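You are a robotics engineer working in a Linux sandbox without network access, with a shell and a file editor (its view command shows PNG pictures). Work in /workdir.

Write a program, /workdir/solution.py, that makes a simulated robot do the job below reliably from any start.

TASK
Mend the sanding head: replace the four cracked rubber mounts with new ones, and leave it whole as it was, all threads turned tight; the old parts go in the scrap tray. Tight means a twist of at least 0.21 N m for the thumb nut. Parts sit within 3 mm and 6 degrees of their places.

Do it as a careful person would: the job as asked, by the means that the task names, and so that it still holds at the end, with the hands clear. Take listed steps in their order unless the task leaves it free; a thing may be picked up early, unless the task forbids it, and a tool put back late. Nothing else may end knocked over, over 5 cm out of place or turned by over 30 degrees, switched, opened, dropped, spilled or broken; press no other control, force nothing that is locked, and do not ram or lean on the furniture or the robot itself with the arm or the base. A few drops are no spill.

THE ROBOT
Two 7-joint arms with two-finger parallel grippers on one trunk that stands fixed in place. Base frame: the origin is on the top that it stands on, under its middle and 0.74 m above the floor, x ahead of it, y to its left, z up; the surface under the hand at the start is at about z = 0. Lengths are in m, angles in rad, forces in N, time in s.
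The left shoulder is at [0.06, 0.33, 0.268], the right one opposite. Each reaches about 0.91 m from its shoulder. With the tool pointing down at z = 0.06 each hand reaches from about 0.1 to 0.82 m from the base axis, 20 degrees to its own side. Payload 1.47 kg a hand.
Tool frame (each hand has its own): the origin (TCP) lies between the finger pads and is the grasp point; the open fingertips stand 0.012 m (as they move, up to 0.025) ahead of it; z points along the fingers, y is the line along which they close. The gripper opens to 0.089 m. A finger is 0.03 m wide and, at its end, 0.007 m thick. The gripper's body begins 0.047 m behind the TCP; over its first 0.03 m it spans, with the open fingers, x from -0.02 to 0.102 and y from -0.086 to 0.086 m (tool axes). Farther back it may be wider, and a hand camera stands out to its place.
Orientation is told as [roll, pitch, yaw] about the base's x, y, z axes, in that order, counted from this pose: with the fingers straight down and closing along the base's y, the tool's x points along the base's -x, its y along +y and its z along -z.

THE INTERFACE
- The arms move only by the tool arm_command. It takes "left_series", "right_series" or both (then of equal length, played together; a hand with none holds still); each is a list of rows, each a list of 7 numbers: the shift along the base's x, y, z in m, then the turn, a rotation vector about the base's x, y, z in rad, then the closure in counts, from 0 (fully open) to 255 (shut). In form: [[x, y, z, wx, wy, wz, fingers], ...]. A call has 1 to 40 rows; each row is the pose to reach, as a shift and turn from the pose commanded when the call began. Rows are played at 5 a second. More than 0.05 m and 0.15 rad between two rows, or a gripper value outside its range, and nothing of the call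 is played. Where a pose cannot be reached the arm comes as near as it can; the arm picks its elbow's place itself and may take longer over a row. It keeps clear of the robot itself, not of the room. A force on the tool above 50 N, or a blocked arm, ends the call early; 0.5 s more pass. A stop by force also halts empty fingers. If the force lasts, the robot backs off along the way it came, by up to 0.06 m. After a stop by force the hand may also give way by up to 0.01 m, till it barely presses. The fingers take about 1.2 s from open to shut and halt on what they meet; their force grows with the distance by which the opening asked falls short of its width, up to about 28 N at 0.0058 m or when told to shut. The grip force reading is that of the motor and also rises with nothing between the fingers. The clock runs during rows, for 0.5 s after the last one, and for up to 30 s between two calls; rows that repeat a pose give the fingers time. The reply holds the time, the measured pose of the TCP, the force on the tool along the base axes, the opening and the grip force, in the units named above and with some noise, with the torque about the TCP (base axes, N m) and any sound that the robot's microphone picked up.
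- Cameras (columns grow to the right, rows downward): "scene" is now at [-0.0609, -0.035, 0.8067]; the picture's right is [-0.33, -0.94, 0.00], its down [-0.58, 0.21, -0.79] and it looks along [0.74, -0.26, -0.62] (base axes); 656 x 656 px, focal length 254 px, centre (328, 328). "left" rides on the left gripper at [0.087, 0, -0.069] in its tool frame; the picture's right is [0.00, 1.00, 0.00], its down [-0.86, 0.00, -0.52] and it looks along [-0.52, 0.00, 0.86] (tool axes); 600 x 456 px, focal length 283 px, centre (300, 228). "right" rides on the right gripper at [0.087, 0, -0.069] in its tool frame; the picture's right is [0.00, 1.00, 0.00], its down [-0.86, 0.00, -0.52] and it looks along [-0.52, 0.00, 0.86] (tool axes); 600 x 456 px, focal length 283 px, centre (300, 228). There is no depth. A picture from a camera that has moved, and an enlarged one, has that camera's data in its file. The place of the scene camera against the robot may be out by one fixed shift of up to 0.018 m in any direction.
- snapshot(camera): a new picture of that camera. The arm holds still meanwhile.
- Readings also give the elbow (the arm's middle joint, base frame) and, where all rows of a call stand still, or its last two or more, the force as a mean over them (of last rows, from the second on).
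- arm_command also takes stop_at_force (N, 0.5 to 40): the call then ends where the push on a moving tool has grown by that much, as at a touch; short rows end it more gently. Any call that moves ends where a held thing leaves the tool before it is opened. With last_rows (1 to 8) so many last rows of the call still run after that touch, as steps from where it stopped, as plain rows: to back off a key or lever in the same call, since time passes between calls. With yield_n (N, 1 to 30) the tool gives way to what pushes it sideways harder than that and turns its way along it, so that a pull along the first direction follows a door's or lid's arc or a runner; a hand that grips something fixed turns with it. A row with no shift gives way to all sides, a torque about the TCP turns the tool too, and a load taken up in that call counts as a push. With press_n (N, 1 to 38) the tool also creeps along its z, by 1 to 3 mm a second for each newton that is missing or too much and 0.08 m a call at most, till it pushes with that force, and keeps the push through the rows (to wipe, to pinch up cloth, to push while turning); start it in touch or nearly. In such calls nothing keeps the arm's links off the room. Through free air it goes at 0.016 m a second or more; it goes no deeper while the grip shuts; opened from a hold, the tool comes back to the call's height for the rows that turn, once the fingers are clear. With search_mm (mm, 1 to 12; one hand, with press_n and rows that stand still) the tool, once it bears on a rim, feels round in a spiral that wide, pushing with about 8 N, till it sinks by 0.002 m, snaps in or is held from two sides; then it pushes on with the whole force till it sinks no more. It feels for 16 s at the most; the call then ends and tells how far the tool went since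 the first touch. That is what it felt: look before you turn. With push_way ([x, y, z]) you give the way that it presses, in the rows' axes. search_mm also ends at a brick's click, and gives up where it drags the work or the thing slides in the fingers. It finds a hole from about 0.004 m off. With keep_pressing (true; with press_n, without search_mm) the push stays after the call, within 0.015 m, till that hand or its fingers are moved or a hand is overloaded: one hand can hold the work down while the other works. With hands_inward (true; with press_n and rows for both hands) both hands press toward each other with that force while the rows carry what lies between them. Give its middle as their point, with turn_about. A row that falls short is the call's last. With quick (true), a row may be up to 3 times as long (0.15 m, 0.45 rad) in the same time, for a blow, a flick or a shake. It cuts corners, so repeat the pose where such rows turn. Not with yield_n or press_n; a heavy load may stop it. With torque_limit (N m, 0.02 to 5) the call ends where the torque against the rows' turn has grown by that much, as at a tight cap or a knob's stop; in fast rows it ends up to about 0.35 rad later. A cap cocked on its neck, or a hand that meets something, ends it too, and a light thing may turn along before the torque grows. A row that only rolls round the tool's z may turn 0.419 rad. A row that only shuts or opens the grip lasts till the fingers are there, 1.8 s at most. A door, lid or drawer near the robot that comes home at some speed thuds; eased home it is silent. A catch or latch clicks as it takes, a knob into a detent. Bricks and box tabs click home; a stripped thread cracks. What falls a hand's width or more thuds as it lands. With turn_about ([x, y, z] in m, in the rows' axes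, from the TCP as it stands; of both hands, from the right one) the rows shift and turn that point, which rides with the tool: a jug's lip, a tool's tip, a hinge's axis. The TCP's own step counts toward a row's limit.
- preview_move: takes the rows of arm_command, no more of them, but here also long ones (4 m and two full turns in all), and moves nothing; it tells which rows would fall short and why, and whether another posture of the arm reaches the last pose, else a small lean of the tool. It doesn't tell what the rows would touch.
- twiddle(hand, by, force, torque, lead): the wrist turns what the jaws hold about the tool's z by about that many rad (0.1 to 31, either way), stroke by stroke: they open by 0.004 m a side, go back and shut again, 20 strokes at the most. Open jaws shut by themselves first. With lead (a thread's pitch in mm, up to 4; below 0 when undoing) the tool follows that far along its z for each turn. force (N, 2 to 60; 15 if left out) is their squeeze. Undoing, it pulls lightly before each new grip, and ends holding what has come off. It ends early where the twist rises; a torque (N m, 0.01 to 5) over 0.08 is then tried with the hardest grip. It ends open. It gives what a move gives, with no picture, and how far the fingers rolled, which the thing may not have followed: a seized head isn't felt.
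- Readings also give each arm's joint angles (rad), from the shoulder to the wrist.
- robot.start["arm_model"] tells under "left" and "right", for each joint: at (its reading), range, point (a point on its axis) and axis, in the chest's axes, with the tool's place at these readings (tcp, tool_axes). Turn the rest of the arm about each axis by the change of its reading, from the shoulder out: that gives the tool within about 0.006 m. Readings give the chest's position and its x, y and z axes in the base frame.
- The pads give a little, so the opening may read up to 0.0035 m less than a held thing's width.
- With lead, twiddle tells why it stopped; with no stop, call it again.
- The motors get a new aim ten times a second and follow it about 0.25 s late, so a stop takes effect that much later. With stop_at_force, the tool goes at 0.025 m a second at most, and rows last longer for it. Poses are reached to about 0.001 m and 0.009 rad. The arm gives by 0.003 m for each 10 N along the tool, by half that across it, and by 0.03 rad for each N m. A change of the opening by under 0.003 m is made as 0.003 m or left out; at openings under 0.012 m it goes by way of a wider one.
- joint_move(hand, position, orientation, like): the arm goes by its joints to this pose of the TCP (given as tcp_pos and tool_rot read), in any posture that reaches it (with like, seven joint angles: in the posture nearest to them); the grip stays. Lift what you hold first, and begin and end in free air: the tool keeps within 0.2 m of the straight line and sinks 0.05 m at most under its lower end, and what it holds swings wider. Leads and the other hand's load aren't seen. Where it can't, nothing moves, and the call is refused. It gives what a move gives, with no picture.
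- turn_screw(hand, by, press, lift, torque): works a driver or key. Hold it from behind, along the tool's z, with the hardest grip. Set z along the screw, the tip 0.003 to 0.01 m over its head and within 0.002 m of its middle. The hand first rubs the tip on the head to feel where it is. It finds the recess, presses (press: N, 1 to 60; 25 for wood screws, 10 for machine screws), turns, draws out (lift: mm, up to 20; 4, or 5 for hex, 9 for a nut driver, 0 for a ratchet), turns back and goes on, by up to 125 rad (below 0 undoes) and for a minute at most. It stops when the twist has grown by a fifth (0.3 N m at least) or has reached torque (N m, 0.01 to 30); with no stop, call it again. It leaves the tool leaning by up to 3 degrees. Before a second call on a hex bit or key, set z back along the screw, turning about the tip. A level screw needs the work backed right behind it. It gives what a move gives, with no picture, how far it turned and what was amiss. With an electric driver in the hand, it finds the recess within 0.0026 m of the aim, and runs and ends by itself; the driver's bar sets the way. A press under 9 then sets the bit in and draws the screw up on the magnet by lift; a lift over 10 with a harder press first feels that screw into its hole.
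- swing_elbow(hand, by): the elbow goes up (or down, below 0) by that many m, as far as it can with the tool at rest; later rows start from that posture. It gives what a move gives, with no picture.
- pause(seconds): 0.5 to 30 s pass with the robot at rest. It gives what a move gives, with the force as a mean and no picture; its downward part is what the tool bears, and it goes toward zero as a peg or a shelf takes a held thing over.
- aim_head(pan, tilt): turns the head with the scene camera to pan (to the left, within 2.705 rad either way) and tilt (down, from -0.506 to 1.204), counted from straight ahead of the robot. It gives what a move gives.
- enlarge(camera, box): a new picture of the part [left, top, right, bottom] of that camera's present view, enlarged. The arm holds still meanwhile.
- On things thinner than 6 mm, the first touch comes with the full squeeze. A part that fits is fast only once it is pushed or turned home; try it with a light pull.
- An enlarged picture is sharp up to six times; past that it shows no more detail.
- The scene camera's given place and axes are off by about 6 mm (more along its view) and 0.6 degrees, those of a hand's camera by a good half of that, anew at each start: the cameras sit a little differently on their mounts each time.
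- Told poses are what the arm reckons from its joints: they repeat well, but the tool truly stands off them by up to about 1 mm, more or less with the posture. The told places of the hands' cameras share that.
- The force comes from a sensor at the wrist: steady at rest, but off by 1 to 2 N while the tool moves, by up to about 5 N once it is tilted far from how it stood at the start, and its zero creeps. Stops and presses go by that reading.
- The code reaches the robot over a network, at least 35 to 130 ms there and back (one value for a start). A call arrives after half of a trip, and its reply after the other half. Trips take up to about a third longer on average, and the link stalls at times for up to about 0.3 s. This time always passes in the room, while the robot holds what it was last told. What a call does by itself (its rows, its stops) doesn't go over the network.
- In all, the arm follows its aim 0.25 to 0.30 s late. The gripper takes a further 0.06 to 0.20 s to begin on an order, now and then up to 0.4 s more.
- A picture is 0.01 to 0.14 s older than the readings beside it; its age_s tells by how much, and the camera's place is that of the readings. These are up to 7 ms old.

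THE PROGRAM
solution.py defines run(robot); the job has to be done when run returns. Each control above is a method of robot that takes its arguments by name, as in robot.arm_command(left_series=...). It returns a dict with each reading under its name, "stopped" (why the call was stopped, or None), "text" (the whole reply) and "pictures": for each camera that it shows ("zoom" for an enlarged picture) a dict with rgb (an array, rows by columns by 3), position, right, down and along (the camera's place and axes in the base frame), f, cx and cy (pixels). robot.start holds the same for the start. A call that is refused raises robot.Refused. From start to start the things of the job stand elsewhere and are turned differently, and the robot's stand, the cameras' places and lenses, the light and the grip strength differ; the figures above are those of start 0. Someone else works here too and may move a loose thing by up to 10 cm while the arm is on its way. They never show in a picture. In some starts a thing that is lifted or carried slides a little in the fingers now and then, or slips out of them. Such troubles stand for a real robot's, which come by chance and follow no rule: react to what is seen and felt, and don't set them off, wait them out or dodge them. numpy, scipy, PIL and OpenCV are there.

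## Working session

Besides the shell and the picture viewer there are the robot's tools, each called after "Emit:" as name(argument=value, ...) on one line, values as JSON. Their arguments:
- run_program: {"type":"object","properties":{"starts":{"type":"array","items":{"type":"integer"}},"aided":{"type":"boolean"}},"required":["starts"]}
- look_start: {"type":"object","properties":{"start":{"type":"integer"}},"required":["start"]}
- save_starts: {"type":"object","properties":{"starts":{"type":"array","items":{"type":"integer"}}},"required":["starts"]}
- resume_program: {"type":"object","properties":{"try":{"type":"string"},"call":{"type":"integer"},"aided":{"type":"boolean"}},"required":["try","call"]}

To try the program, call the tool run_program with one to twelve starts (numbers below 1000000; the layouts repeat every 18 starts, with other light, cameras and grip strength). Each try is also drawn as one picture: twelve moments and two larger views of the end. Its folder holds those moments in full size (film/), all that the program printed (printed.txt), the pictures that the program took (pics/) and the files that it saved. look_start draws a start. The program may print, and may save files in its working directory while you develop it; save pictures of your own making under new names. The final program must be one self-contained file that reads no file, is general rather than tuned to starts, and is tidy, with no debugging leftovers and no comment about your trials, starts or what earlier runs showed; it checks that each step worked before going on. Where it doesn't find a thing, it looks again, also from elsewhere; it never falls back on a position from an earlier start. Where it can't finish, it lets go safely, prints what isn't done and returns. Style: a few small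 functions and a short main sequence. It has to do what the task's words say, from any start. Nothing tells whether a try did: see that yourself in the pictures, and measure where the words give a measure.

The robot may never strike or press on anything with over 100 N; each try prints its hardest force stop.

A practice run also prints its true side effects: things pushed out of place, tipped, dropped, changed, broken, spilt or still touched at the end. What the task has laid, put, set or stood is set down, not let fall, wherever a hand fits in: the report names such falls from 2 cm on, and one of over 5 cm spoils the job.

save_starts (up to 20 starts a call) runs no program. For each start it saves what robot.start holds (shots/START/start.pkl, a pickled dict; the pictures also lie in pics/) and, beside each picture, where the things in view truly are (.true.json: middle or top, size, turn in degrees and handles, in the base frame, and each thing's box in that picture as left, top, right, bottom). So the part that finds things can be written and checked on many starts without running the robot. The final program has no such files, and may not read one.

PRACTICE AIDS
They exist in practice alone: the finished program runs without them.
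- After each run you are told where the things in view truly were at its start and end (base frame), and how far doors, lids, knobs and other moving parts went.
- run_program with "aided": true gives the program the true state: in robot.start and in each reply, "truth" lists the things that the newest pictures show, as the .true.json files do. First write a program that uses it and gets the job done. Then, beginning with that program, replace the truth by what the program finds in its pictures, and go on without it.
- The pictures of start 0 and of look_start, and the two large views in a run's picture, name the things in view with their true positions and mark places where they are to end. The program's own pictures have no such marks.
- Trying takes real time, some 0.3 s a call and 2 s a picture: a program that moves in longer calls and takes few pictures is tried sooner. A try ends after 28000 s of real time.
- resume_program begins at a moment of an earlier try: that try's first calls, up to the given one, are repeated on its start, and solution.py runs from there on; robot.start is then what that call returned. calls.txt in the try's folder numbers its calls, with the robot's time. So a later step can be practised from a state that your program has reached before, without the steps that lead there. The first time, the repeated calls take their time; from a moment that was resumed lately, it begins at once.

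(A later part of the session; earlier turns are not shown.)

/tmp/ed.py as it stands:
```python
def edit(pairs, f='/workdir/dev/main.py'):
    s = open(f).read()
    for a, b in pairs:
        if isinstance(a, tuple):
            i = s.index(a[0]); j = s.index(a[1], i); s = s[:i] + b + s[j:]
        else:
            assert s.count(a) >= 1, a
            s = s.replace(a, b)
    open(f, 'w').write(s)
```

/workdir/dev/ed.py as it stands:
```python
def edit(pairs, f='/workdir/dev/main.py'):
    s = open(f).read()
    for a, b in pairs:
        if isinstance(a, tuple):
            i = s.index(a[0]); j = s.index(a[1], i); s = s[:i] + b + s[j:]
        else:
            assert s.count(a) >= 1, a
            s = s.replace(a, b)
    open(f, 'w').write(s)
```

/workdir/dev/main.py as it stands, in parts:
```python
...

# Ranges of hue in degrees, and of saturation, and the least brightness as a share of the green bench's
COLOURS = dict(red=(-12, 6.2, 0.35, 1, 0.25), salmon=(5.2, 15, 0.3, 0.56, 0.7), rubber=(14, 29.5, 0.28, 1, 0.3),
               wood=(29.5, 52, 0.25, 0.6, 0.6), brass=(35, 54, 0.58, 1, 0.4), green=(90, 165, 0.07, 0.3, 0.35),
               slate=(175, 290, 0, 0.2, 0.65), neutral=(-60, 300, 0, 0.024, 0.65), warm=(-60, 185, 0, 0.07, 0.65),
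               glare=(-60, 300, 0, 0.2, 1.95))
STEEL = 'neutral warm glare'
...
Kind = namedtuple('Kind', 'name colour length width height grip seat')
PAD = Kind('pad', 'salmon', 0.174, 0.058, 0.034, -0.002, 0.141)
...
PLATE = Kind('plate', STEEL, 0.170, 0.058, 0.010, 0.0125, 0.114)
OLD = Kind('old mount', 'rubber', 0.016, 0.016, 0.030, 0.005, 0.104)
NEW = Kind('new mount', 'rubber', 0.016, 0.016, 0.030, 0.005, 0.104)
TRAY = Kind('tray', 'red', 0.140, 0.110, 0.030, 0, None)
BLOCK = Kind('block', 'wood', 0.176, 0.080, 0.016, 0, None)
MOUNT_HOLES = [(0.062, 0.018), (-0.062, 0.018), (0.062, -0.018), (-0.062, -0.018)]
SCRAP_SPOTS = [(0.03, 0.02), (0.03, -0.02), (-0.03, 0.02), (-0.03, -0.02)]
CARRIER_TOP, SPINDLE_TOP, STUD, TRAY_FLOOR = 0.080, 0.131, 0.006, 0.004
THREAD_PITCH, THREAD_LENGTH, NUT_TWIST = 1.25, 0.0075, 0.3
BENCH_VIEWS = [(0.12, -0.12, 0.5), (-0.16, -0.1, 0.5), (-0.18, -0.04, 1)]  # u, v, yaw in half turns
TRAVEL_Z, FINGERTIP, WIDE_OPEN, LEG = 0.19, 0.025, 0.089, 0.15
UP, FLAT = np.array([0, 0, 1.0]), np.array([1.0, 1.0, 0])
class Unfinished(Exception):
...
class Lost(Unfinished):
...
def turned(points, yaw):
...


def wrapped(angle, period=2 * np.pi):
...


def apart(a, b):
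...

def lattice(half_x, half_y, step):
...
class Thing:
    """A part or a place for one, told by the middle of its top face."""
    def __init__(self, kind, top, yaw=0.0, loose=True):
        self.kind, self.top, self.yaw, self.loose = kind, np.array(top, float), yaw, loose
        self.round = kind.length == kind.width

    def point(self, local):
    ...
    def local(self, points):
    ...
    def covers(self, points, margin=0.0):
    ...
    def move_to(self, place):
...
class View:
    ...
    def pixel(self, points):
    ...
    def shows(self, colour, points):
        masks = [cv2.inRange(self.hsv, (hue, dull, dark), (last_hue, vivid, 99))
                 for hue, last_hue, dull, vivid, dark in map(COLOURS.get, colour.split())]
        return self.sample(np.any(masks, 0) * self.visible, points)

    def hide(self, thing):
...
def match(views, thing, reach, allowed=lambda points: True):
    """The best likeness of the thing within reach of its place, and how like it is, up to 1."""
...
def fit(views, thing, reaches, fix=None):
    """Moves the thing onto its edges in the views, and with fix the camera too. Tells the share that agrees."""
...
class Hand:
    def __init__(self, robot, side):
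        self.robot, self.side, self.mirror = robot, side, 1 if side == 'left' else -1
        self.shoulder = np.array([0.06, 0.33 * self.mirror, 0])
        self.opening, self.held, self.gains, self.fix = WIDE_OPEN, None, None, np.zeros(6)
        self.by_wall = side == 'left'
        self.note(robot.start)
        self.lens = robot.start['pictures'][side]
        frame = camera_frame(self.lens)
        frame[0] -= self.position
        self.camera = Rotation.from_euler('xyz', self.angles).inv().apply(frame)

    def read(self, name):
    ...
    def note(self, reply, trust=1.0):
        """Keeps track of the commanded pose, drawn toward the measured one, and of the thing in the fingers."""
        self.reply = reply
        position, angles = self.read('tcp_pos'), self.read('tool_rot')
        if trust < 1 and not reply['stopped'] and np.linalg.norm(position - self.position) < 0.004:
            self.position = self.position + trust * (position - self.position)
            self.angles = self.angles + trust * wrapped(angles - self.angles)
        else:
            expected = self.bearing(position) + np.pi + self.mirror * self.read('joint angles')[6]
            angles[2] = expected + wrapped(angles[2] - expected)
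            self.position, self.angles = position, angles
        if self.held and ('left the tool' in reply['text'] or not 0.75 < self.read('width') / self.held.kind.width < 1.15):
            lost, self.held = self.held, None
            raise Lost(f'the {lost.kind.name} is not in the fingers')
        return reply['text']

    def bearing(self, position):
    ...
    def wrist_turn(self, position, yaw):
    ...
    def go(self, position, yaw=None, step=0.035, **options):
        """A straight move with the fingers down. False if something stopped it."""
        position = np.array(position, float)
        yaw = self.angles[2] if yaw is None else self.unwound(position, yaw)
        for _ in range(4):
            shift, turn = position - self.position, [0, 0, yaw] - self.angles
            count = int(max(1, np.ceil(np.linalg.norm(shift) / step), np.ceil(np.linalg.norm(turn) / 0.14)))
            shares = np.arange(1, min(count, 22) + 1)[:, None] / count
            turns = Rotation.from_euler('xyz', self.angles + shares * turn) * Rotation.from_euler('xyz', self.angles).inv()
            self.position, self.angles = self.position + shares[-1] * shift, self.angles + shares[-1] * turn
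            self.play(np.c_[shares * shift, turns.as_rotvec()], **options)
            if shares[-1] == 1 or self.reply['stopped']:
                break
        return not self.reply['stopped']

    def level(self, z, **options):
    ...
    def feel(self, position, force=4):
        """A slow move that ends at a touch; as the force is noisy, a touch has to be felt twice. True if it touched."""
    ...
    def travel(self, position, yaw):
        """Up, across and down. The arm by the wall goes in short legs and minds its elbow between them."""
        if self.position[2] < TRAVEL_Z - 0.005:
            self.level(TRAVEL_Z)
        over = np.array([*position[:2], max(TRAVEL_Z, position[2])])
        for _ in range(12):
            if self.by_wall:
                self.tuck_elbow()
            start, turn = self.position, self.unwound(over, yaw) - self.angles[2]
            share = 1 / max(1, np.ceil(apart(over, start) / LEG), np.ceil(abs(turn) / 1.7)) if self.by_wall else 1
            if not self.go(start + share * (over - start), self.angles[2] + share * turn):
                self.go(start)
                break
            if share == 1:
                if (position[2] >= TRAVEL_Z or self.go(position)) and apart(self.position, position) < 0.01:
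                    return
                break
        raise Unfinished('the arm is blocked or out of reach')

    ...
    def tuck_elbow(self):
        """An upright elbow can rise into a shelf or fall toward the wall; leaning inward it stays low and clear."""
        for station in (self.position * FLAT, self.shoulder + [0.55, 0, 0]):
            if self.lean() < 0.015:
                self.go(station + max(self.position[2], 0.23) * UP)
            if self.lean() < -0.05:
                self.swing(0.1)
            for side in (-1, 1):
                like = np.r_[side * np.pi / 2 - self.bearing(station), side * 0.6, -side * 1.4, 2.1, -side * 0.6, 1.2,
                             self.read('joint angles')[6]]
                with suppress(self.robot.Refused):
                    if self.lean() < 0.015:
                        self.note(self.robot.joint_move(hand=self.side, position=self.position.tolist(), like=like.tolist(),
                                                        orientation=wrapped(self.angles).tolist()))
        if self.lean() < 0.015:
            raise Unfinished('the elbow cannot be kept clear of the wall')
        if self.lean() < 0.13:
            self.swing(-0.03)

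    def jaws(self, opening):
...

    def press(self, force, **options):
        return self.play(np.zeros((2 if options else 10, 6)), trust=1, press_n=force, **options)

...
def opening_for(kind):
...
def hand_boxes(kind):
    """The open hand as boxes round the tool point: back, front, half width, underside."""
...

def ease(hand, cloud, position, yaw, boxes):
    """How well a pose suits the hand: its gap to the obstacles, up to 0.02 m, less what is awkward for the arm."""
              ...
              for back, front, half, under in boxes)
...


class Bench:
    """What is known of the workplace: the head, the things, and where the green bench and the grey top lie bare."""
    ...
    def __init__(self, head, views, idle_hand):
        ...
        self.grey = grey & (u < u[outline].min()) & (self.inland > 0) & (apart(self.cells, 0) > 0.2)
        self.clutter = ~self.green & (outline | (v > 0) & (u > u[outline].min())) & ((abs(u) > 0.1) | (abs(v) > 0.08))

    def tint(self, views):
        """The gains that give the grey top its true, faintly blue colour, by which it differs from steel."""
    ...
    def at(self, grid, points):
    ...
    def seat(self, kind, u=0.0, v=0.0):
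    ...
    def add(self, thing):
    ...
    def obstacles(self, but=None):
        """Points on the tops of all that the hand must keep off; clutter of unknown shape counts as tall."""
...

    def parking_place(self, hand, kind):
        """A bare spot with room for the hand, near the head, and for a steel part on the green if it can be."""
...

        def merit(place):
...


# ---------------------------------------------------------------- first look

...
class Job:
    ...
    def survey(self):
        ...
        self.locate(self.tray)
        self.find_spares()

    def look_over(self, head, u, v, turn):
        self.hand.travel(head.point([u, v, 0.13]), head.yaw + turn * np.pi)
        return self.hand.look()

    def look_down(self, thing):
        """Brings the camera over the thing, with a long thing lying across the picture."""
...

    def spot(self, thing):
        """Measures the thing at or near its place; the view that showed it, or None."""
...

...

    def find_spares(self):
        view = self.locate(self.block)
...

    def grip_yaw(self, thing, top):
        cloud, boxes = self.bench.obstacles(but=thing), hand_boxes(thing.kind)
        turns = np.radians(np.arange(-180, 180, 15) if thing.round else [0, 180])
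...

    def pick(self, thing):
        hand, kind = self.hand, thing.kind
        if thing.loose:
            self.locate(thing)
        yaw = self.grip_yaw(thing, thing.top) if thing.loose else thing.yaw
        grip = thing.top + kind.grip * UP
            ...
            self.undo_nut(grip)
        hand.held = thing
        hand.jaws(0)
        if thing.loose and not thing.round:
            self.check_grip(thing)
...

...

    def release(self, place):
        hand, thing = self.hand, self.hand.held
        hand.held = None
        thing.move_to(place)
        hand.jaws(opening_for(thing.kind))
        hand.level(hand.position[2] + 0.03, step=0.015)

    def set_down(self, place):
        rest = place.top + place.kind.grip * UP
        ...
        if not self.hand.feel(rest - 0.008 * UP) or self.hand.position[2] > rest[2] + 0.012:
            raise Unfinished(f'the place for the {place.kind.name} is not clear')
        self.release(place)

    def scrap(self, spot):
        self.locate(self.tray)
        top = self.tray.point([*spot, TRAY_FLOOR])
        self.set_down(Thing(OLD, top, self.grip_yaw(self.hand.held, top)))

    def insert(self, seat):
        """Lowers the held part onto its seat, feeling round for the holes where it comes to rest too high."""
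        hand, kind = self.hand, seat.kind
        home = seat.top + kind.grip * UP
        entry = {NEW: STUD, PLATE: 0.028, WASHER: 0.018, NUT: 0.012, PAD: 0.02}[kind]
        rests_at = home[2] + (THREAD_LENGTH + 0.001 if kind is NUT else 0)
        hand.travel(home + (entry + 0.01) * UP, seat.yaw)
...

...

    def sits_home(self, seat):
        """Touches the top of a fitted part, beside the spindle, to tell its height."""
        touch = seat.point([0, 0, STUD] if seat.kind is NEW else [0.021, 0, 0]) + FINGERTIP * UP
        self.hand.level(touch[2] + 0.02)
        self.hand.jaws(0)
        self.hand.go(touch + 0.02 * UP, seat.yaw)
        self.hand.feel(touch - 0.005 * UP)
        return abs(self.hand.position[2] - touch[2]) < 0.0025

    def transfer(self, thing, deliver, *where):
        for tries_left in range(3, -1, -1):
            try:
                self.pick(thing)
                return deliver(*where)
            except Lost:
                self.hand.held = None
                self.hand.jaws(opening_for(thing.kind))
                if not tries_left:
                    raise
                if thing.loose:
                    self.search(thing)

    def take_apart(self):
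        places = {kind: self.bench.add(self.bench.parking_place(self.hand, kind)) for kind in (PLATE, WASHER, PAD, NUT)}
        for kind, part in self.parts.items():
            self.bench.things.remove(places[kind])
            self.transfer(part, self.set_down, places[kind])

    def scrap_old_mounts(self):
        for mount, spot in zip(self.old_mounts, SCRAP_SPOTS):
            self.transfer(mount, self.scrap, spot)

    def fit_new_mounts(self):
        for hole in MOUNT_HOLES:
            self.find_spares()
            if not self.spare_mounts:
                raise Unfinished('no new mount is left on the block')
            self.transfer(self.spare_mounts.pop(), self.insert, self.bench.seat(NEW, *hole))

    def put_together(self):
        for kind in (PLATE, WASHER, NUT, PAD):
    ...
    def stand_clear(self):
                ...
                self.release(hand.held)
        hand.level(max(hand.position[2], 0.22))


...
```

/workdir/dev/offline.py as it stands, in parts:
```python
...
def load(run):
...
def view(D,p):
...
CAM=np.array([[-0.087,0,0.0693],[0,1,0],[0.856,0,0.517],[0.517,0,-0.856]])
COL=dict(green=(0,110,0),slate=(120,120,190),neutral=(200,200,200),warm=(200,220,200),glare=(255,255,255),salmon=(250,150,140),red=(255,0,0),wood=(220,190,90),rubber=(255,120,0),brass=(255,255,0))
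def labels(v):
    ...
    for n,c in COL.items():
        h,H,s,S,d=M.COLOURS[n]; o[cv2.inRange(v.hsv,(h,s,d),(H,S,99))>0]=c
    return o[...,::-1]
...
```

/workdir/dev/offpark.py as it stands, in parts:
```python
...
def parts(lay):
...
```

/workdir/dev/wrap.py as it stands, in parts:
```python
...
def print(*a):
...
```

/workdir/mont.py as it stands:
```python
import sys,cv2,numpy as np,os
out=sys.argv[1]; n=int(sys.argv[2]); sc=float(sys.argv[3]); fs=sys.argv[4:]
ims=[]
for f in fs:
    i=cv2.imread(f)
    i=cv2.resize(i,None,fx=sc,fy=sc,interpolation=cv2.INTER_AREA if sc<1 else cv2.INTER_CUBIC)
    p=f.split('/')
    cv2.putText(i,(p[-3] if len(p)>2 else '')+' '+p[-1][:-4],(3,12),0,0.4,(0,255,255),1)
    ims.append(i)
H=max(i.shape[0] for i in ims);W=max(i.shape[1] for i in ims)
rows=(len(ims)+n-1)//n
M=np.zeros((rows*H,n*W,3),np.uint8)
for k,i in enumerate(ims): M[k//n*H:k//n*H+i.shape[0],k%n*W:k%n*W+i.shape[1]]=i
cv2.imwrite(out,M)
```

```bash
cd /workdir && sed -n 405,408p runs/021_start34/log.txt | cut -c1-260; sed -n '/^  179 /,/^  184 /p' runs/021_start34/log.txt | cut -c1-250| sed 's/q=\[[^]]*\]//'; python3 mont.py /tmp/m.png 3 0.75 runs/021_start34/pics/198_zoom.png runs/021_start34/pics/20[4-6]_right.png 2>&1 | tail -1; ls runs/021_start34/pics | grep "^19[6-9]\|^20" | grep png | paste -sd' '
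```

```text
  286 pause t=627.0 p=[ 0.4142 -0.4469  0.19  ] r=[ 0.002 -0.002  0.775] F=[0.4 0.4 0.3] w=0.0 q=[-1.71 -0.89  1.16  2.38  0.83  1.33  1.37]  
  287 enlarge
      T cracked r [0.533, -0.47, 0.016] y-69.0 t90
spot plate score 0.67 share 0.57 err [0.2 1. ] yaw -0.3 tilt 0 moved 1.1
  179 arm_com t=451.4 p=[ 0.4319 -0.3271  0.1901] r=[-0.005  0.    -1.132] F=[ 0.6 -0.1 -0.1] w=0.0295   ['heard: thud']
  180 pause t=452.5 p=[ 0.432  -0.3274  0.1898] r=[-0.005  0.002 -1.136] F=[ 0.7 -0.1  0.1] w=0.0295   
  181 enlarge
spot block score 0.87 share 0.99 err [ 0.  -1.1] yaw -0.5 tilt 0 moved 0.2
spares 4
pick new mount
  182 arm_com t=453.8 p=[ 0.468  -0.3551  0.1895] r=[-0.005  0.002 -1.143] F=[ 0.5  0.1 -0.1] w=0.0295   
  183 pause t=454.8 p=[ 0.468  -0.3552  0.1895] r=[-0.005  0.002 -1.143] F=[ 0.3  0.1 -0.4] w=0.0295   
  184 enlarge

198_zoom.png 208_zoom.png
```

View /workdir/runs/021_start34/film.png

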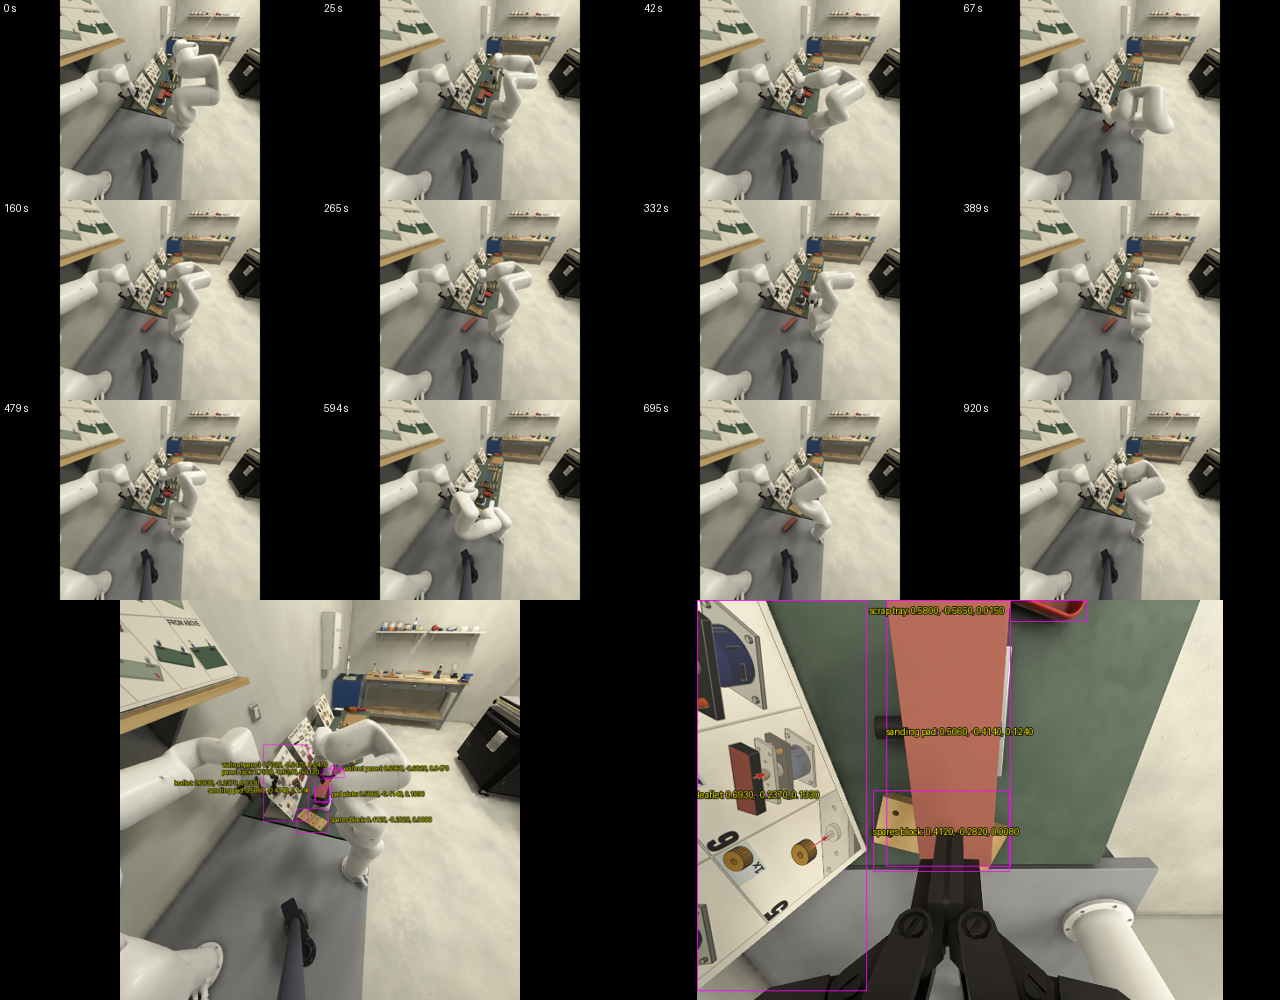

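```bash
cd /workdir && cat > /tmp/pp.py <<'E'
import sys; sys.path.insert(0,'/workdir/dev')
from offline import *
ims=[]
for run in ('017_start33','017_start21','021_start21'):
    D=load(run); c=[]
    for p in D['pics']:
        t=[t for t in p['truth'] or [] if 'sanding pad' in t['name'] and 'centre' in t]
        if t and t[0]['tilt']>20 and p['arm']:
            v=view(D,p); px=v.pixel(np.array(t[0]['centre'])); c.append((np.linalg.norm(px-[300,190]),len(c),v,t[0],px))
    print(run,len(c),c[0][3] if c else '')
    for _,_,v,t,px in sorted(c)[:3]:
        d=np.linalg.norm(v.origin-t['centre']); h=int(min(228,v.f*.11/d)); x,y=np.clip(px,h,[600-h,456-h]).astype(int)
        ims.append(cv2.resize(v.raw[y-h:y+h,x-h:x+h,::-1],(300,300),interpolation=cv2.INTER_CUBIC))
    while len(ims)%3: ims.append(ims[0]*0)
cv2.imwrite('/tmp/m.png',np.vstack([np.hstack(ims[i:i+3]) for i in range(0,len(ims),3)]))
E
python3 /tmp/pp.py
```

```text
017_start33 6 {'name': 'sanding pad', 'centre': [0.303, 0.139, 0.017], 'size': [0.174, 0.058, 0.034], 'yaw': -4.0, 'tilt': 180, 'foot_top_z': [0.0, 0.034]}
017_start21 7 {'name': 'sanding pad', 'centre': [0.359, 0.259, 0.029], 'size': [0.174, 0.058, 0.034], 'yaw': -54.0, 'tilt': 50, 'foot_top_z': [-0.004, 0.062]}
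021_start21 16 {'name': 'sanding pad', 'centre': [0.492, 0.427, 0.135], 'size': [0.174, 0.058, 0.034], 'yaw': 46.0, 'tilt': 29, 'foot_top_z': [0.106, 0.165]}
```

View /tmp/m.png

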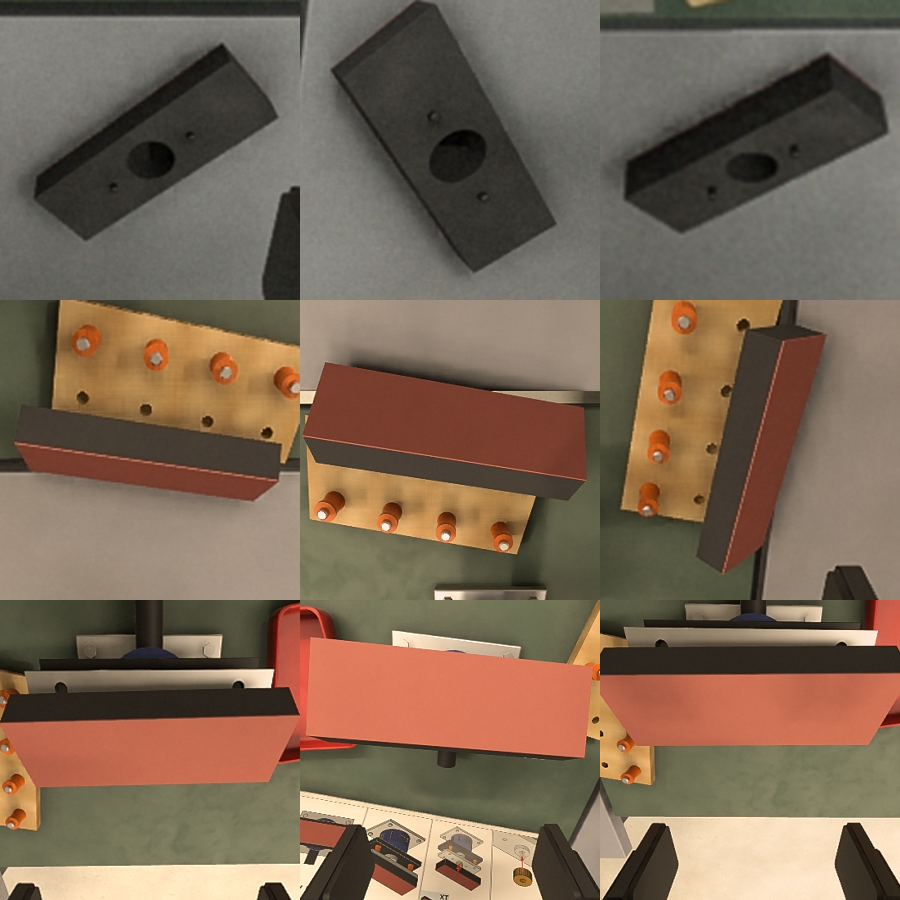

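```bash
cd /workdir && cp dev/main.py dev/main_v4.py && python3 - <<'E'
import sys; sys.path.insert(0,'dev')
from ed import edit
edit([
("""slate=(175, 290, 0, 0.2, 0.65), neutral=(-60, 300, 0, 0.024, 0.65), warm=(-60, 185, 0, 0.07, 0.65),
               glare=(-60, 300, 0, 0.2, 1.95))""","""XX"""),
(("# Ranges of hue","STEEL = "),'''# Ranges of hue in degrees, of saturation, and of brightness as a share of the green bench's
COLOURS = dict(red=(-12, 6.2, 0.35, 1, 0.25, 9), salmon=(5.2, 15, 0.3, 0.56, 0.7, 9), rubber=(14, 29.5, 0.28, 1, 0.3, 9),
               wood=(29.5, 52, 0.25, 0.6, 0.6, 9), brass=(35, 54, 0.58, 1, 0.4, 9), green=(90, 165, 0.07, 0.3, 0.35, 9),
               slate=(175, 290, 0, 0.2, 0.65, 9), neutral=(-60, 300, 0, 0.024, 0.9, 9), warm=(-60, 185, 0, 0.07, 0.9, 9),
               glare=(-60, 300, 0, 0.2, 1.95, 9), black=(-60, 300, 0, 0.07, 0, 0.9))
'''),
("""        masks = [cv2.inRange(self.hsv, (hue, dull, dark), (last_hue, vivid, 99))
                 for hue, last_hue, dull, vivid, dark in map(COLOURS.get, colour.split())]
""","""        masks = [cv2.inRange(self.hsv, COLOURS[name][::2], COLOURS[name][1::2]) for name in colour.split()]
"""),
("""TRAY = Kind(""","""LYING = Kind('lying mount', 'rubber', 0.024, 0.016, 0.016, 0.011, None)
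TRAY = Kind("""),
("""MOUNT_HOLES = ""","""OUTLINES = {PAD: PAD._replace(colour='salmon black'), LYING: OLD}  # what to look for when it may lie any way up
MOUNT_HOLES = """),
("CARRIER_TOP, SPINDLE_TOP, STUD, TRAY_FLOOR = 0.080, 0.131, 0.006, 0.004","CARRIER_TOP, SPINDLE_TOP, STUD, TRAY_FLOOR, PAD_BODY = 0.080, 0.131, 0.006, 0.004, 0.027"),
("TRAVEL_Z, FINGERTIP, WIDE_OPEN, LEG = 0.19, 0.025, 0.089, 0.15","TRAVEL_Z, HIGH_Z, FINGERTIP, WIDE_OPEN, LEG, SLANT = 0.19, 0.23, 0.025, 0.089, 0.15, np.pi / 3"),
("""        self.round = kind.length == kind.width
""","""        self.lost = False

    @property
    def round(self):
        return self.kind.length == self.kind.width
"""),
("self.opening, self.held, self.gains, self.fix = WIDE_OPEN, None, None, np.zeros(6)\n","self.opening, self.pitch, self.held, self.narrowest = WIDE_OPEN, 0.0, None, 0.0\n        self.gains, self.fix = None, np.zeros(6)\n"),
("""        if self.held and ('left the tool' in reply['text'] or not 0.75 < self.read('width') / self.held.kind.width < 1.15):
""","""        if self.held and ('left the tool' in reply['text']
                          or not self.narrowest < self.read('width') / self.held.kind.width < 1.15):
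"""),
('"""A straight move with the fingers down. False','"""A straight move with the fingers down, or at the set pitch. False'),
("[0, 0, yaw] - self.angles","[0, self.pitch, yaw] - self.angles"),
("""            self.level(TRAVEL_Z)
        over =""","""            self.level(TRAVEL_Z)
        self.pitch = 0.0
        over ="""),
("max(self.position[2], 0.23) * UP)","max(self.position[2], HIGH_Z) * UP)"),
("""    def press(self""","""    def grasp(self, thing, narrowest=0.75):
        self.held, self.narrowest = thing, narrowest
        self.jaws(0)

    def let_go(self, opening):
        self.held = None
        self.jaws(opening)

    def press(self"""),
("""def ease(hand""","""def slanted_hand_boxes(kind):
    \"\"\"The further room that the hand needs to stand a thing on its end.\"\"\"
    end, floor = kind.length / 2, -kind.height - kind.grip
    return [(-end - 0.11, end + 0.1, 0.09, floor + 0.016), (-end - 0.13, end + 0.16, 0.07, floor + 0.045),
            (-end - 0.13, end + 0.27, 0.07, floor + 0.09)]


def ease(hand"""),
("""        self.clutter = ~self.green""","""        self.ground = outline | (cv2.dilate(self.grey.astype('u1'), np.ones((9, 9))) > 0) & (self.inland > 0)
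        self.clutter = ~self.green"""),
(("    def parking_place(","# ---------------------------------------------------------------- first"),'''    def parking_place(self, hand, kind, but=None, for_tipping=False):
        """A bare spot near the head with room for the hand, which for tipping leans to one side of the arm."""
        free = ~np.any([thing.covers(self.cells) for thing in self.things if thing.loose and thing is not but], 0)
        margin = self.STEP * np.max([cv2.distanceTransform((bare & free).astype('u1'), cv2.DIST_L2, 3)
                                     for bare in (self.green, self.grey)], 0)
        reach, detour = apart(self.cells, hand.shoulder), apart(np.linspace(self.head.top, self.cells, 12), self.idle_hand)
        roomy = (margin > kind.width / 2 + 0.012) & (reach > 0.24) & (reach < 0.68) & (detour.min(0) > 0.17)
        cloud, footprint = self.obstacles(but), lattice(kind.length / 2, kind.width / 2, 0.01)
        boxes = hand_boxes(kind) + [(-kind.length / 2, kind.length / 2, kind.width / 2, -0.1)]
        boxes += slanted_hand_boxes(kind) if for_tipping else []

        def yaws(spot):
            if for_tipping:
                return hand.bearing(spot) + np.pi * np.array([0.35, 0.5, 0.65, -0.35, -0.5, -0.65])
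            return self.head.yaw + np.pi * np.array([1, 0.5, 1.5, 0.85, 1.15])

        def merit(place):
            edge = self.at(margin, place.point(footprint)).min()
            return -1 if edge < 0.008 else (
                ease(hand, cloud, place.top + kind.grip * UP, place.yaw, boxes)
                + 0.2 * min(edge, 0.04) + 0.05 * min(self.at(self.inland, place.top), 0.12)
                - 0.04 * apart(place.top, self.head.top) - 0.002 * abs(wrapped(place.yaw - self.head.yaw - np.pi))
                - 0.01 * (kind.colour == STEEL and self.at(self.grey, place.top)))
        best = max((Thing(kind, spot + kind.height * UP, yaw) for spot in self.cells[::3, ::3][roomy[::3, ::3]]
                    for yaw in yaws(spot)), key=merit, default=None)
        if best is None or merit(best) < -0.02:
            raise Unfinished(f'there is no room to put the {kind.name} down')
        return best


'''),
(("    def spot(self, thing):","    def find_spares("),'''    def spot(self, thing, least=0.8):
        """Measures the thing at or near its place; the view that showed it, or None."""
        for _ in range(3):
            view = self.look_down(thing)
            found, score = match([view], thing, 0.015 + thing.kind.width / 2)
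            if score < 0.4:
                return None
            share = fit([view], found, (0.004, 0.0015))
            settled = apart(found.top, thing.top) < 0.012 and abs(found.yaw - thing.yaw) < 0.3
            thing.move_to(found)
            if settled:
                return view if share > 0.4 or score > least else None
        return None

    def locate(self, thing):
        return self.spot(thing) or self.search(thing, thing)

    def head_top(self):
        return CARRIER_TOP if self.parts[PLATE].loose else PLATE.seat

    def search(self, outline, thing):
        """Looks over the whole workplace, and on the head, for the outline of a thing that fell or was moved."""
        bench, kind, finds = self.bench, outline.kind, []
        self.hand.level(HIGH_Z)
        for pose in BENCH_VIEWS + [(0.0, -0.05, 1.5), (0.1, -0.05, 1)]:
            view = self.look_over(bench.head, *pose)
            for other in bench.things:
                if other is not thing and other.kind.colour == kind.colour:
                    view.hide(other)
            for floor, reach in ((0, 0.55), (self.head_top(), 0.09)):
                middle = Thing(kind, bench.head.top * FLAT + (floor + kind.height) * UP, outline.yaw)
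                finds.append(match([view], middle, reach, lambda points: bench.at(bench.ground & ~bench.clutter, points)))
        for found, score in sorted(finds, key=lambda find: -find[1])[:4]:
            outline.move_to(found)
            view = score > 0.3 and self.spot(outline, 0.5)
            if view:
                return view
        raise Unfinished(f'the {kind.name} was not found')

    def sound(self, point, yaw, above=0.02):
        """The height of what lies at the point, felt with the shut fingers."""
        hand = self.hand
        hand.level(max(hand.position[2], point[2] + FINGERTIP + above))
        hand.jaws(0)
        hand.travel(point + (FINGERTIP + above) * UP, yaw)
        hand.feel(point * FLAT + max(FINGERTIP, point[2] + FINGERTIP - above) * UP)
        return hand.position[2] - FINGERTIP

'''),
("""    def grip_yaw(self, thing, top):
        cloud, boxes = self.bench.obstacles(but=thing)""","""    def next_spare(self, mount):
        \"\"\"Lets the mount be one of those on the block. False if one is missing there.\"\"\"
        self.find_spares()
        if len(self.spare_mounts) + sum(thing.kind is NEW and not thing.loose for thing in self.bench.things) < 4:
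            return False
        self.bench.things.remove(self.spare_mounts[-1])
        mount.move_to(self.spare_mounts.pop())
        return True

    def grip_yaw(self, thing, top):
        cloud, boxes = self.bench.obstacles(but=thing)"""),
("""        if thing.loose:
            self.locate(thing)
""","""        if thing.loose and not self.spot(thing):
            raise Lost(f'the {kind.name} is not where it was left')
"""),
("""        hand.held = thing
        hand.jaws(0)
        if thing.loose and not thing.round:""","""        hand.grasp(thing)
        if thing.loose and kind in (PAD, PLATE):"""),
("""        hand, thing = self.hand, self.hand.held
        hand.held = None
        thing.move_to(place)
        hand.jaws(opening_for(thing.kind))
        hand.level(hand.position[2] + 0.03, step=0.015)
""","""        hand, thing = self.hand, self.hand.held
        thing.move_to(place)
        hand.let_go(opening or opening_for(thing.kind))
        hand.level(hand.position[2] + 0.03, step=0.015)
"""),
("def release(self, place):","def release(self, place, opening=None):"),
("def set_down(self, place):","def set_down(self, place, opening=None):"),
("""is not clear')
        self.release(place)
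""","""is not clear')
        self.release(place, opening)
"""),
(("    def scrap(self","    def insert("),'''    def scrap(self, spot):
        mount = self.hand.held
        self.locate(self.tray)
        top = self.tray.point([*spot, TRAY_FLOOR + mount.kind.height - TRAY.height])
        self.set_down(Thing(mount.kind, top, self.grip_yaw(mount, top)), 0.042)
        found, score = match([self.look_down(mount)], mount, 0.025)
        if score < 0.3:
            raise Lost('the old mount is not in the tray')
        mount.move_to(found)

'''),
(("    def sits_home(","    def take_apart("),'''    def sits_home(self, seat):
        """Touches the top of a fitted part, beside the spindle, to tell its height."""
        touch = seat.point([0, 0, STUD] if seat.kind is NEW else [0.021, 0, 0])
        return abs(self.sound(touch, seat.yaw) - touch[2]) < 0.0025

    def recover(self, thing):
        """Finds a part whose place is not known, and sees to it that it can be picked up in the usual way."""
        kind = thing.kind
        if kind is NEW and self.next_spare(thing):
            return
        outline = Thing(OUTLINES.get(kind, kind), thing.top, thing.yaw)
        self.search(outline, thing)
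        thing.move_to(outline)
        thing.top[2] = outline.top[2] = self.sound(outline.point([0.021 * (kind is PAD), 0, 0]),
                                                   self.grip_yaw(thing, thing.top), 0.05)
        if kind.colour == 'rubber':
            self.right_mount(thing)
        elif not self.spot(thing):
            place = self.bench.parking_place(self.hand, kind, thing, for_tipping=kind is PAD)
            on_edge = self.fetch(thing, outline, place) < 0.7 * kind.width
            if kind is PAD and (on_edge or not self.spot(thing)):
                self.turn_over(thing, place, on_edge)

    def fetch(self, thing, outline, place):
        """Takes a part that lies askew and presses it down on a bare place. Tells how wide it was in the fingers."""
        hand = self.hand
        thing.move_to(outline)
        floor = self.head_top() if thing.top[2] > self.head_top() else 0
        hand.travel(thing.top * FLAT + HIGH_Z * UP, self.grip_yaw(thing, thing.top))
        hand.jaws(WIDE_OPEN if thing.kind in (PAD, PLATE) else 0.045)
        hand.feel(thing.top * FLAT + max(thing.top[2] + thing.kind.grip - 0.01, floor + FINGERTIP + 0.001) * UP, 6)
        hand.grasp(thing, 0.12)
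        hand.level(HIGH_Z, step=0.015)
        hand.travel(place.top * FLAT + HIGH_Z * UP, place.yaw)
        hand.level(0.12)
        hand.feel(place.top * FLAT, 10)
        width = hand.read('width')
        self.release(place, WIDE_OPEN)
        return width

    def right_mount(self, mount):
        """Tells whether a stray mount stands or lies, and stands a new one up."""
        lying = Thing(LYING, mount.top)
        if match([self.look_down(lying)], lying, 0.02)[1] < 0.7 or not self.spot(lying, 0.7):
            mount.top[2] -= STUD
            return
        kind, mount.kind = mount.kind, LYING
        mount.move_to(lying)
        if kind is NEW:
            try:
                place = self.bench.parking_place(self.hand, LYING, mount, for_tipping=True)
                self.pick(mount)
                self.set_down(place)
                self.tip(mount, self.aligned(lying, place), (0.008, 0.018), (0.016, 0.0185))
                mount.top = lying.top * FLAT + NEW.height * UP
            finally:
                mount.kind = NEW

    def aligned(self, outline, place):
        """The outline, measured afresh where it was just put down."""
        outline.move_to(place)
        if not self.spot(outline, 0.4):
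            raise Lost(f'the {outline.kind.name} is not where it was left')
        return outline

    def turn_over(self, pad, place, on_edge):
        """Stands the pad on its end and lays it down on its other face."""
        outline, middle = self.aligned(Thing(OUTLINES[PAD], place.top), place), PAD.width / 2 if on_edge else PAD_BODY / 2
        twist = -np.pi / 2 * np.sign(self.hand.wrist_turn(place.top, place.yaw)) * on_edge
        self.tip(pad, outline, (middle, PAD.length / 2), (0.075, 0.029 - middle), twist)
        self.tip(pad, outline, (PAD.length / 2, PAD.height - PAD_BODY / 2), (PAD_BODY / 2 - 0.002, 0.065))
        pad.move_to(outline)

    def tip(self, thing, place, heights, grip, twist=0.0):
        """Tips a thing back by a quarter turn about its middle, which is at the two heights before and after.
        The grip is told from that middle, ahead and up."""
        hand, over = self.hand, place.top * FLAT + HIGH_Z * UP
        hand.travel(over + turned([grip[0], 0, 0], place.yaw), place.yaw)
        hand.jaws(opening_for(thing.kind))
        hand.pitch = SLANT
        hand.level(HIGH_Z)
        hand.level(heights[0] + grip[1] + 0.045)
        hand.feel(hand.position * FLAT + (heights[0] + grip[1]) * UP, 6)
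        hand.grasp(thing, 0.35)
        hand.level(HIGH_Z, step=0.02)
        hand.pitch = SLANT - np.pi / 2
        hand.go(over - turned([grip[1], 0, 0], place.yaw + twist), place.yaw + twist)
        hand.level(heights[1] + grip[0] + 0.025)
        hand.feel(hand.position - 0.04 * UP, 3)
        hand.let_go(opening_for(thing.kind) + 0.005)
        hand.level(HIGH_Z, step=0.02)

    def transfer(self, thing, deliver, *where):
        for _ in range(6):
            try:
                if thing.lost:
                    self.recover(thing)
                    thing.lost = False
                self.pick(thing)
                return deliver(*where)
            except Lost:
                thing.lost = thing.loose
                self.hand.let_go(opening_for(thing.kind))
        raise Unfinished(f'the {thing.kind.name} could not be brought to its place')

'''),
("""            self.find_spares()
            if not self.spare_mounts:
                raise Unfinished('no new mount is left on the block')
            self.transfer(self.spare_mounts.pop(), self.insert, self.bench.seat(NEW, *hole))
""","""            mount = self.bench.add(Thing(NEW, self.block.top))
            mount.lost = True
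            self.transfer(mount, self.insert, self.bench.seat(NEW, *hole))
"""),
("hand.level(max(hand.position[2], 0.22))","hand.level(max(hand.position[2], HIGH_Z))"),
])
edit([("h,H,s,S,d=M.COLOURS[n]; o[cv2.inRange(v.hsv,(h,s,d),(H,S,99))>0]=c","o[cv2.inRange(v.hsv,M.COLOURS[n][::2],M.COLOURS[n][1::2])>0]=c"),("brass=(255,255,0))","brass=(255,255,0),black=(0,255,255))")],'dev/offline.py')
E
cat > /tmp/se.py <<'E'
import sys,time; sys.path.insert(0,'/workdir/dev')
from offline import *
ims=[]
for run in ('017_start33','017_start21','021_start21'):
    D=load(run); head=M.Thing(M.PAD,*D['head']); views=[]
    for p in D['pics']:
        if 'zoom' in p['file']: break
        views.append(view(D,p))
    b=M.Bench(head,views,np.zeros(3)); D['gains']=D['gains']*b.tint(views); k=0
    for p in D['pics']:
        t=[t for t in p['truth'] or [] if 'sanding pad' in t['name'] and 'centre' in t]
        if t and t[0]['tilt']>20 and p['arm'] and k<7:
            v=view(D,p); out=[]; k+=1
            for floor,reach in((0,.55),(.114,.09)):
                t0=time.time(); f,s=M.match([v],M.Thing(M.OUTLINES[M.PAD],head.top*M.FLAT+(floor+.034)*M.UP),reach,lambda pts:b.at(b.ground,pts))
                out.append('%.2f off %.0f'%(s,1e3*M.apart(f.top,np.array(t[0]['centre']))))
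            print(run,p['file'][-13:],out,'%.1fs'%(time.time()-t0))
            if k in(2,3): ims.append(cv2.resize(np.hstack([v.raw[...,::-1],labels(v)]),None,fx=.5,fy=.5,interpolation=cv2.INTER_AREA))
cv2.imwrite('/tmp/m.png',np.vstack([np.hstack(ims[i:i+2]) for i in range(0,6,2)]))
E
python3 /tmp/se.py
```

```text
017_start33 /066_left.png ['0.55 off 709', '0.39 off 345'] 0.0s
017_start33 /072_left.png ['0.66 off 11', '0.53 off 322'] 0.0s
017_start33 /076_left.png ['0.64 off 6', '0.02 off 257'] 0.0s
017_start33 /079_left.png ['0.39 off 11', '0.09 off 306'] 0.0s
017_start33 /083_left.png ['0.55 off 9', '0.33 off 310'] 0.0s
017_start33 /085_left.png ['0.54 off 9', '0.35 off 310'] 0.0s
017_start21 /067_left.png ['0.57 off 16', '0.31 off 209'] 0.0s
017_start21 /072_left.png ['0.66 off 5', '0.52 off 197'] 0.0s
017_start21 /075_zoom.png ['0.70 off 4', '0.12 off 152'] 0.0s
017_start21 /080_left.png ['0.63 off 4', '0.01 off 128'] 0.0s
017_start21 /084_left.png ['0.54 off 3', '0.11 off 156'] 0.0s
017_start21 /088_left.png ['0.58 off 12', '0.29 off 142'] 0.0s
017_start21 /090_left.png ['0.58 off 12', '0.29 off 136'] 0.0s
021_start21 /075_left.png ['0.53 off 459', '0.47 off 21'] 0.0s
021_start21 /082_zoom.png ['0.32 off 498', '0.00 off 68'] 0.0s
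021_start21 /087_zoom.png ['0.46 off 78', '0.82 off 1'] 0.0s
021_start21 /090_zoom.png ['0.46 off 80', '0.82 off 1'] 0.0s
021_start21 /094_zoom.png ['0.46 off 80', '0.79 off 5'] 0.0s
021_start21 /100_left.png ['0.54 off 465', '0.47 off 15'] 0.0s
021_start21 /108_zoom.png ['0.34 off 482', '0.00 off 90'] 0.0s
```

View /tmp/m.png

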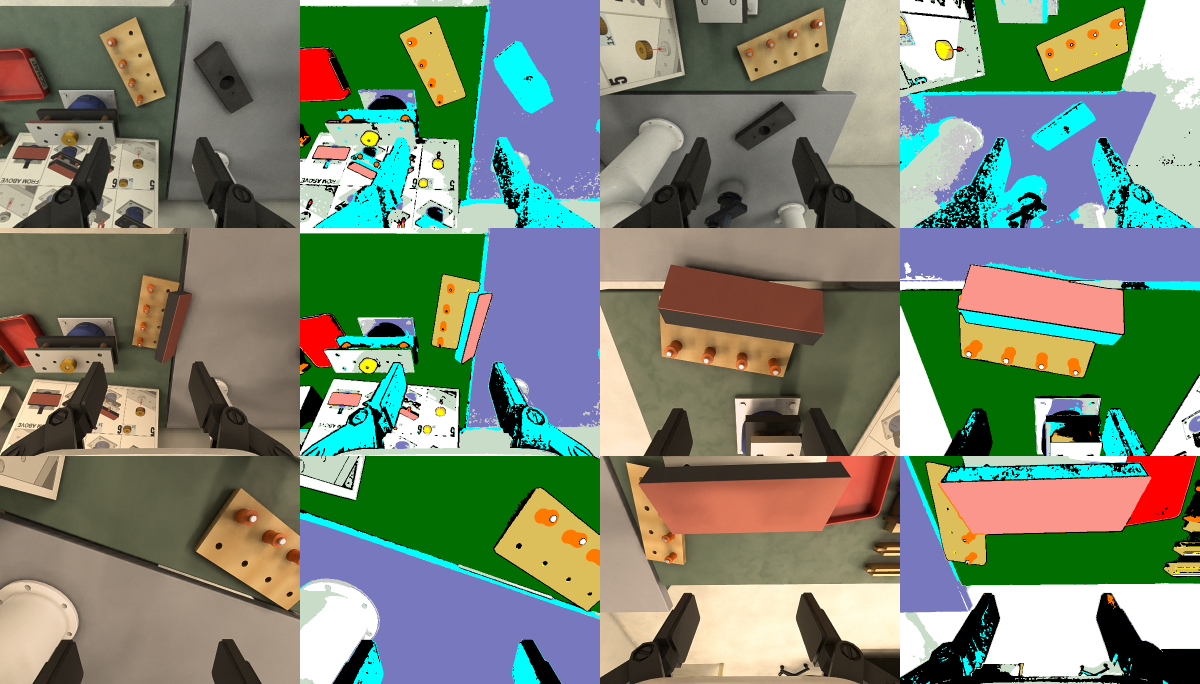

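```bash
cd /workdir && python3 -m py_compile dev/main.py && wc -l dev/main.py && grep -c "def recover\|def tip\|def turn_over" dev/main.py && cat > /tmp/bk.py <<'E'
import sys; sys.path.insert(0,'/workdir/dev')
from offline import *
import glob
np.set_printoptions(precision=2)
def stats(v,pts):
    px=v.pixel(pts); ok=(px>3).all(-1)&(px<[597,265]).all(-1)
    if ok.mean()<.7: return None
    px=px[ok].astype(int); a=v.hsv[px[:,1],px[:,0]]
    return 'h%4.0f s%.2f(%.2f) v%.2f'%(np.median(a[:,0]),np.median(a[:,1]),np.percentile(a[:,1],90),np.median(a[:,2]))
for d in sorted(glob.glob('/workdir/runs/021_*')+glob.glob('/workdir/runs/018_*'))+['/workdir/runs/017_start33']:
    run=d.split('/')[-1]; D=load(run); head=M.Thing(M.PAD,*D['head']); out=[]
    if run=='017_start33':
        for p in D['pics']:
            t=[t for t in p['truth'] or [] if 'sanding pad' in t['name'] and t.get('tilt')==180]
            if t and p['arm']: out.append(stats(view(D,p),M.Thing(M.PAD,[*t[0]['centre'][:2],.027],np.radians(t[0]['yaw'])).point(M.lattice(.015,.02,.002)+[.06,0,0]).reshape(-1,3)))
    else:
        for p in D['pics'][1:8]:
            v=view(D,p); s=head.local(v.origin)[1]
            if abs(s)>.07: out.append(stats(v,head.point(np.array([[u,np.sign(s)*.029,z] for u in np.linspace(-.07,.07,30) for z in(-.01,-.014,-.018)]))))
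    print(run,' | '.join(o for o in out if o))
E
python3 /tmp/bk.py
```

```text
881 dev/main.py
3
018_start18 h  45 s0.08(0.10) v0.32 | h  70 s0.02(0.03) v0.52 | h  73 s0.02(0.03) v0.50 | h  78 s0.02(0.04) v0.47
018_start20 h  43 s0.08(0.11) v0.29 | h  28 s0.02(0.03) v0.57 | h  35 s0.02(0.04) v0.60 | h  30 s0.03(0.04) v0.53
018_start22 h  57 s0.08(0.11) v0.32 | h  48 s0.01(0.03) v0.58 | h  83 s0.02(0.03) v0.57 | h  63 s0.02(0.04) v0.56
018_start23 h  57 s0.06(0.08) v0.30 | h 136 s0.01(0.02) v0.53 | h 139 s0.01(0.02) v0.55 | h 142 s0.01(0.02) v0.49
018_start27 h  40 s0.09(0.12) v0.28 | h  57 s0.02(0.03) v0.48 | h  47 s0.02(0.03) v0.54 | h  53 s0.02(0.03) v0.46
018_start29 h  51 s0.07(0.09) v0.31 | h  88 s0.02(0.03) v0.62 | h  93 s0.02(0.03) v0.56 | h  95 s0.01(0.02) v0.57
018_start30 h  44 s0.07(0.09) v0.32 | h  20 s0.02(0.03) v0.50 | h  18 s0.02(0.03) v0.46 | h  17 s0.02(0.03) v0.52
018_start31 h  44 s0.10(0.12) v0.26 | h  76 s0.01(0.02) v0.49 | h  61 s0.01(0.02) v0.55 | h  44 s0.02(0.03) v0.47
018_start32 h  36 s0.08(0.10) v0.31 | h  40 s0.02(0.03) v0.52 | h  37 s0.02(0.04) v0.49 | h  43 s0.01(0.03) v0.53
018_start34 h  45 s0.08(0.10) v0.31 | h  63 s0.02(0.03) v0.50 | h  72 s0.02(0.03) v0.49 | h  71 s0.02(0.03) v0.50
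018_start36 h  45 s0.09(0.12) v0.27 | h  81 s0.01(0.02) v0.48 | h  94 s0.01(0.03) v0.50 | h  96 s0.01(0.02) v0.48
018_start37 h  37 s0.09(0.10) v0.27 | h  48 s0.01(0.03) v0.44 | h  42 s0.01(0.03) v0.45 | h  66 s0.01(0.02) v0.46
021_start21 h  40 s0.11(0.13) v0.32 | h  38 s0.03(0.04) v0.49 | h  39 s0.03(0.04) v0.56 | h  35 s0.03(0.04) v0.53
021_start30 h  54 s0.07(0.10) v0.31 | h  47 s0.02(0.03) v0.46 | h  41 s0.01(0.03) v0.54 | h  37 s0.02(0.03) v0.54
021_start31 h  43 s0.09(0.11) v0.29 | h  63 s0.01(0.02) v0.47 | h  51 s0.01(0.02) v0.51 | h  72 s0.01(0.02) v0.47
021_start33 h  42 s0.09(0.12) v0.30 | h  43 s0.02(0.04) v0.54 | h  34 s0.02(0.04) v0.53 | h  22 s0.03(0.04) v0.49
021_start34 h  40 s0.09(0.11) v0.27 | h  51 s0.01(0.02) v0.43 | h  61 s0.01(0.02) v0.45 | h  44 s0.01(0.02) v0.43
021_start38 h  46 s0.08(0.10) v0.29 | h  21 s0.02(0.03) v0.56 | h  35 s0.02(0.03) v0.58 | h  29 s0.02(0.04) v0.52
021_start43 h  53 s0.05(0.06) v0.34 | h 140 s0.01(0.02) v0.61 | h 142 s0.01(0.02) v0.63 | h 120 s0.01(0.01) v0.59
021_start44 h  44 s0.07(0.08) v0.31 | h   5 s0.03(0.04) v0.52 | h   2 s0.03(0.04) v0.50 | h   7 s0.03(0.04) v0.45
017_start33 h  34 s0.02(0.04) v0.62 | h  34 s0.02(0.04) v0.60 | h  32 s0.02(0.04) v0.62
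```

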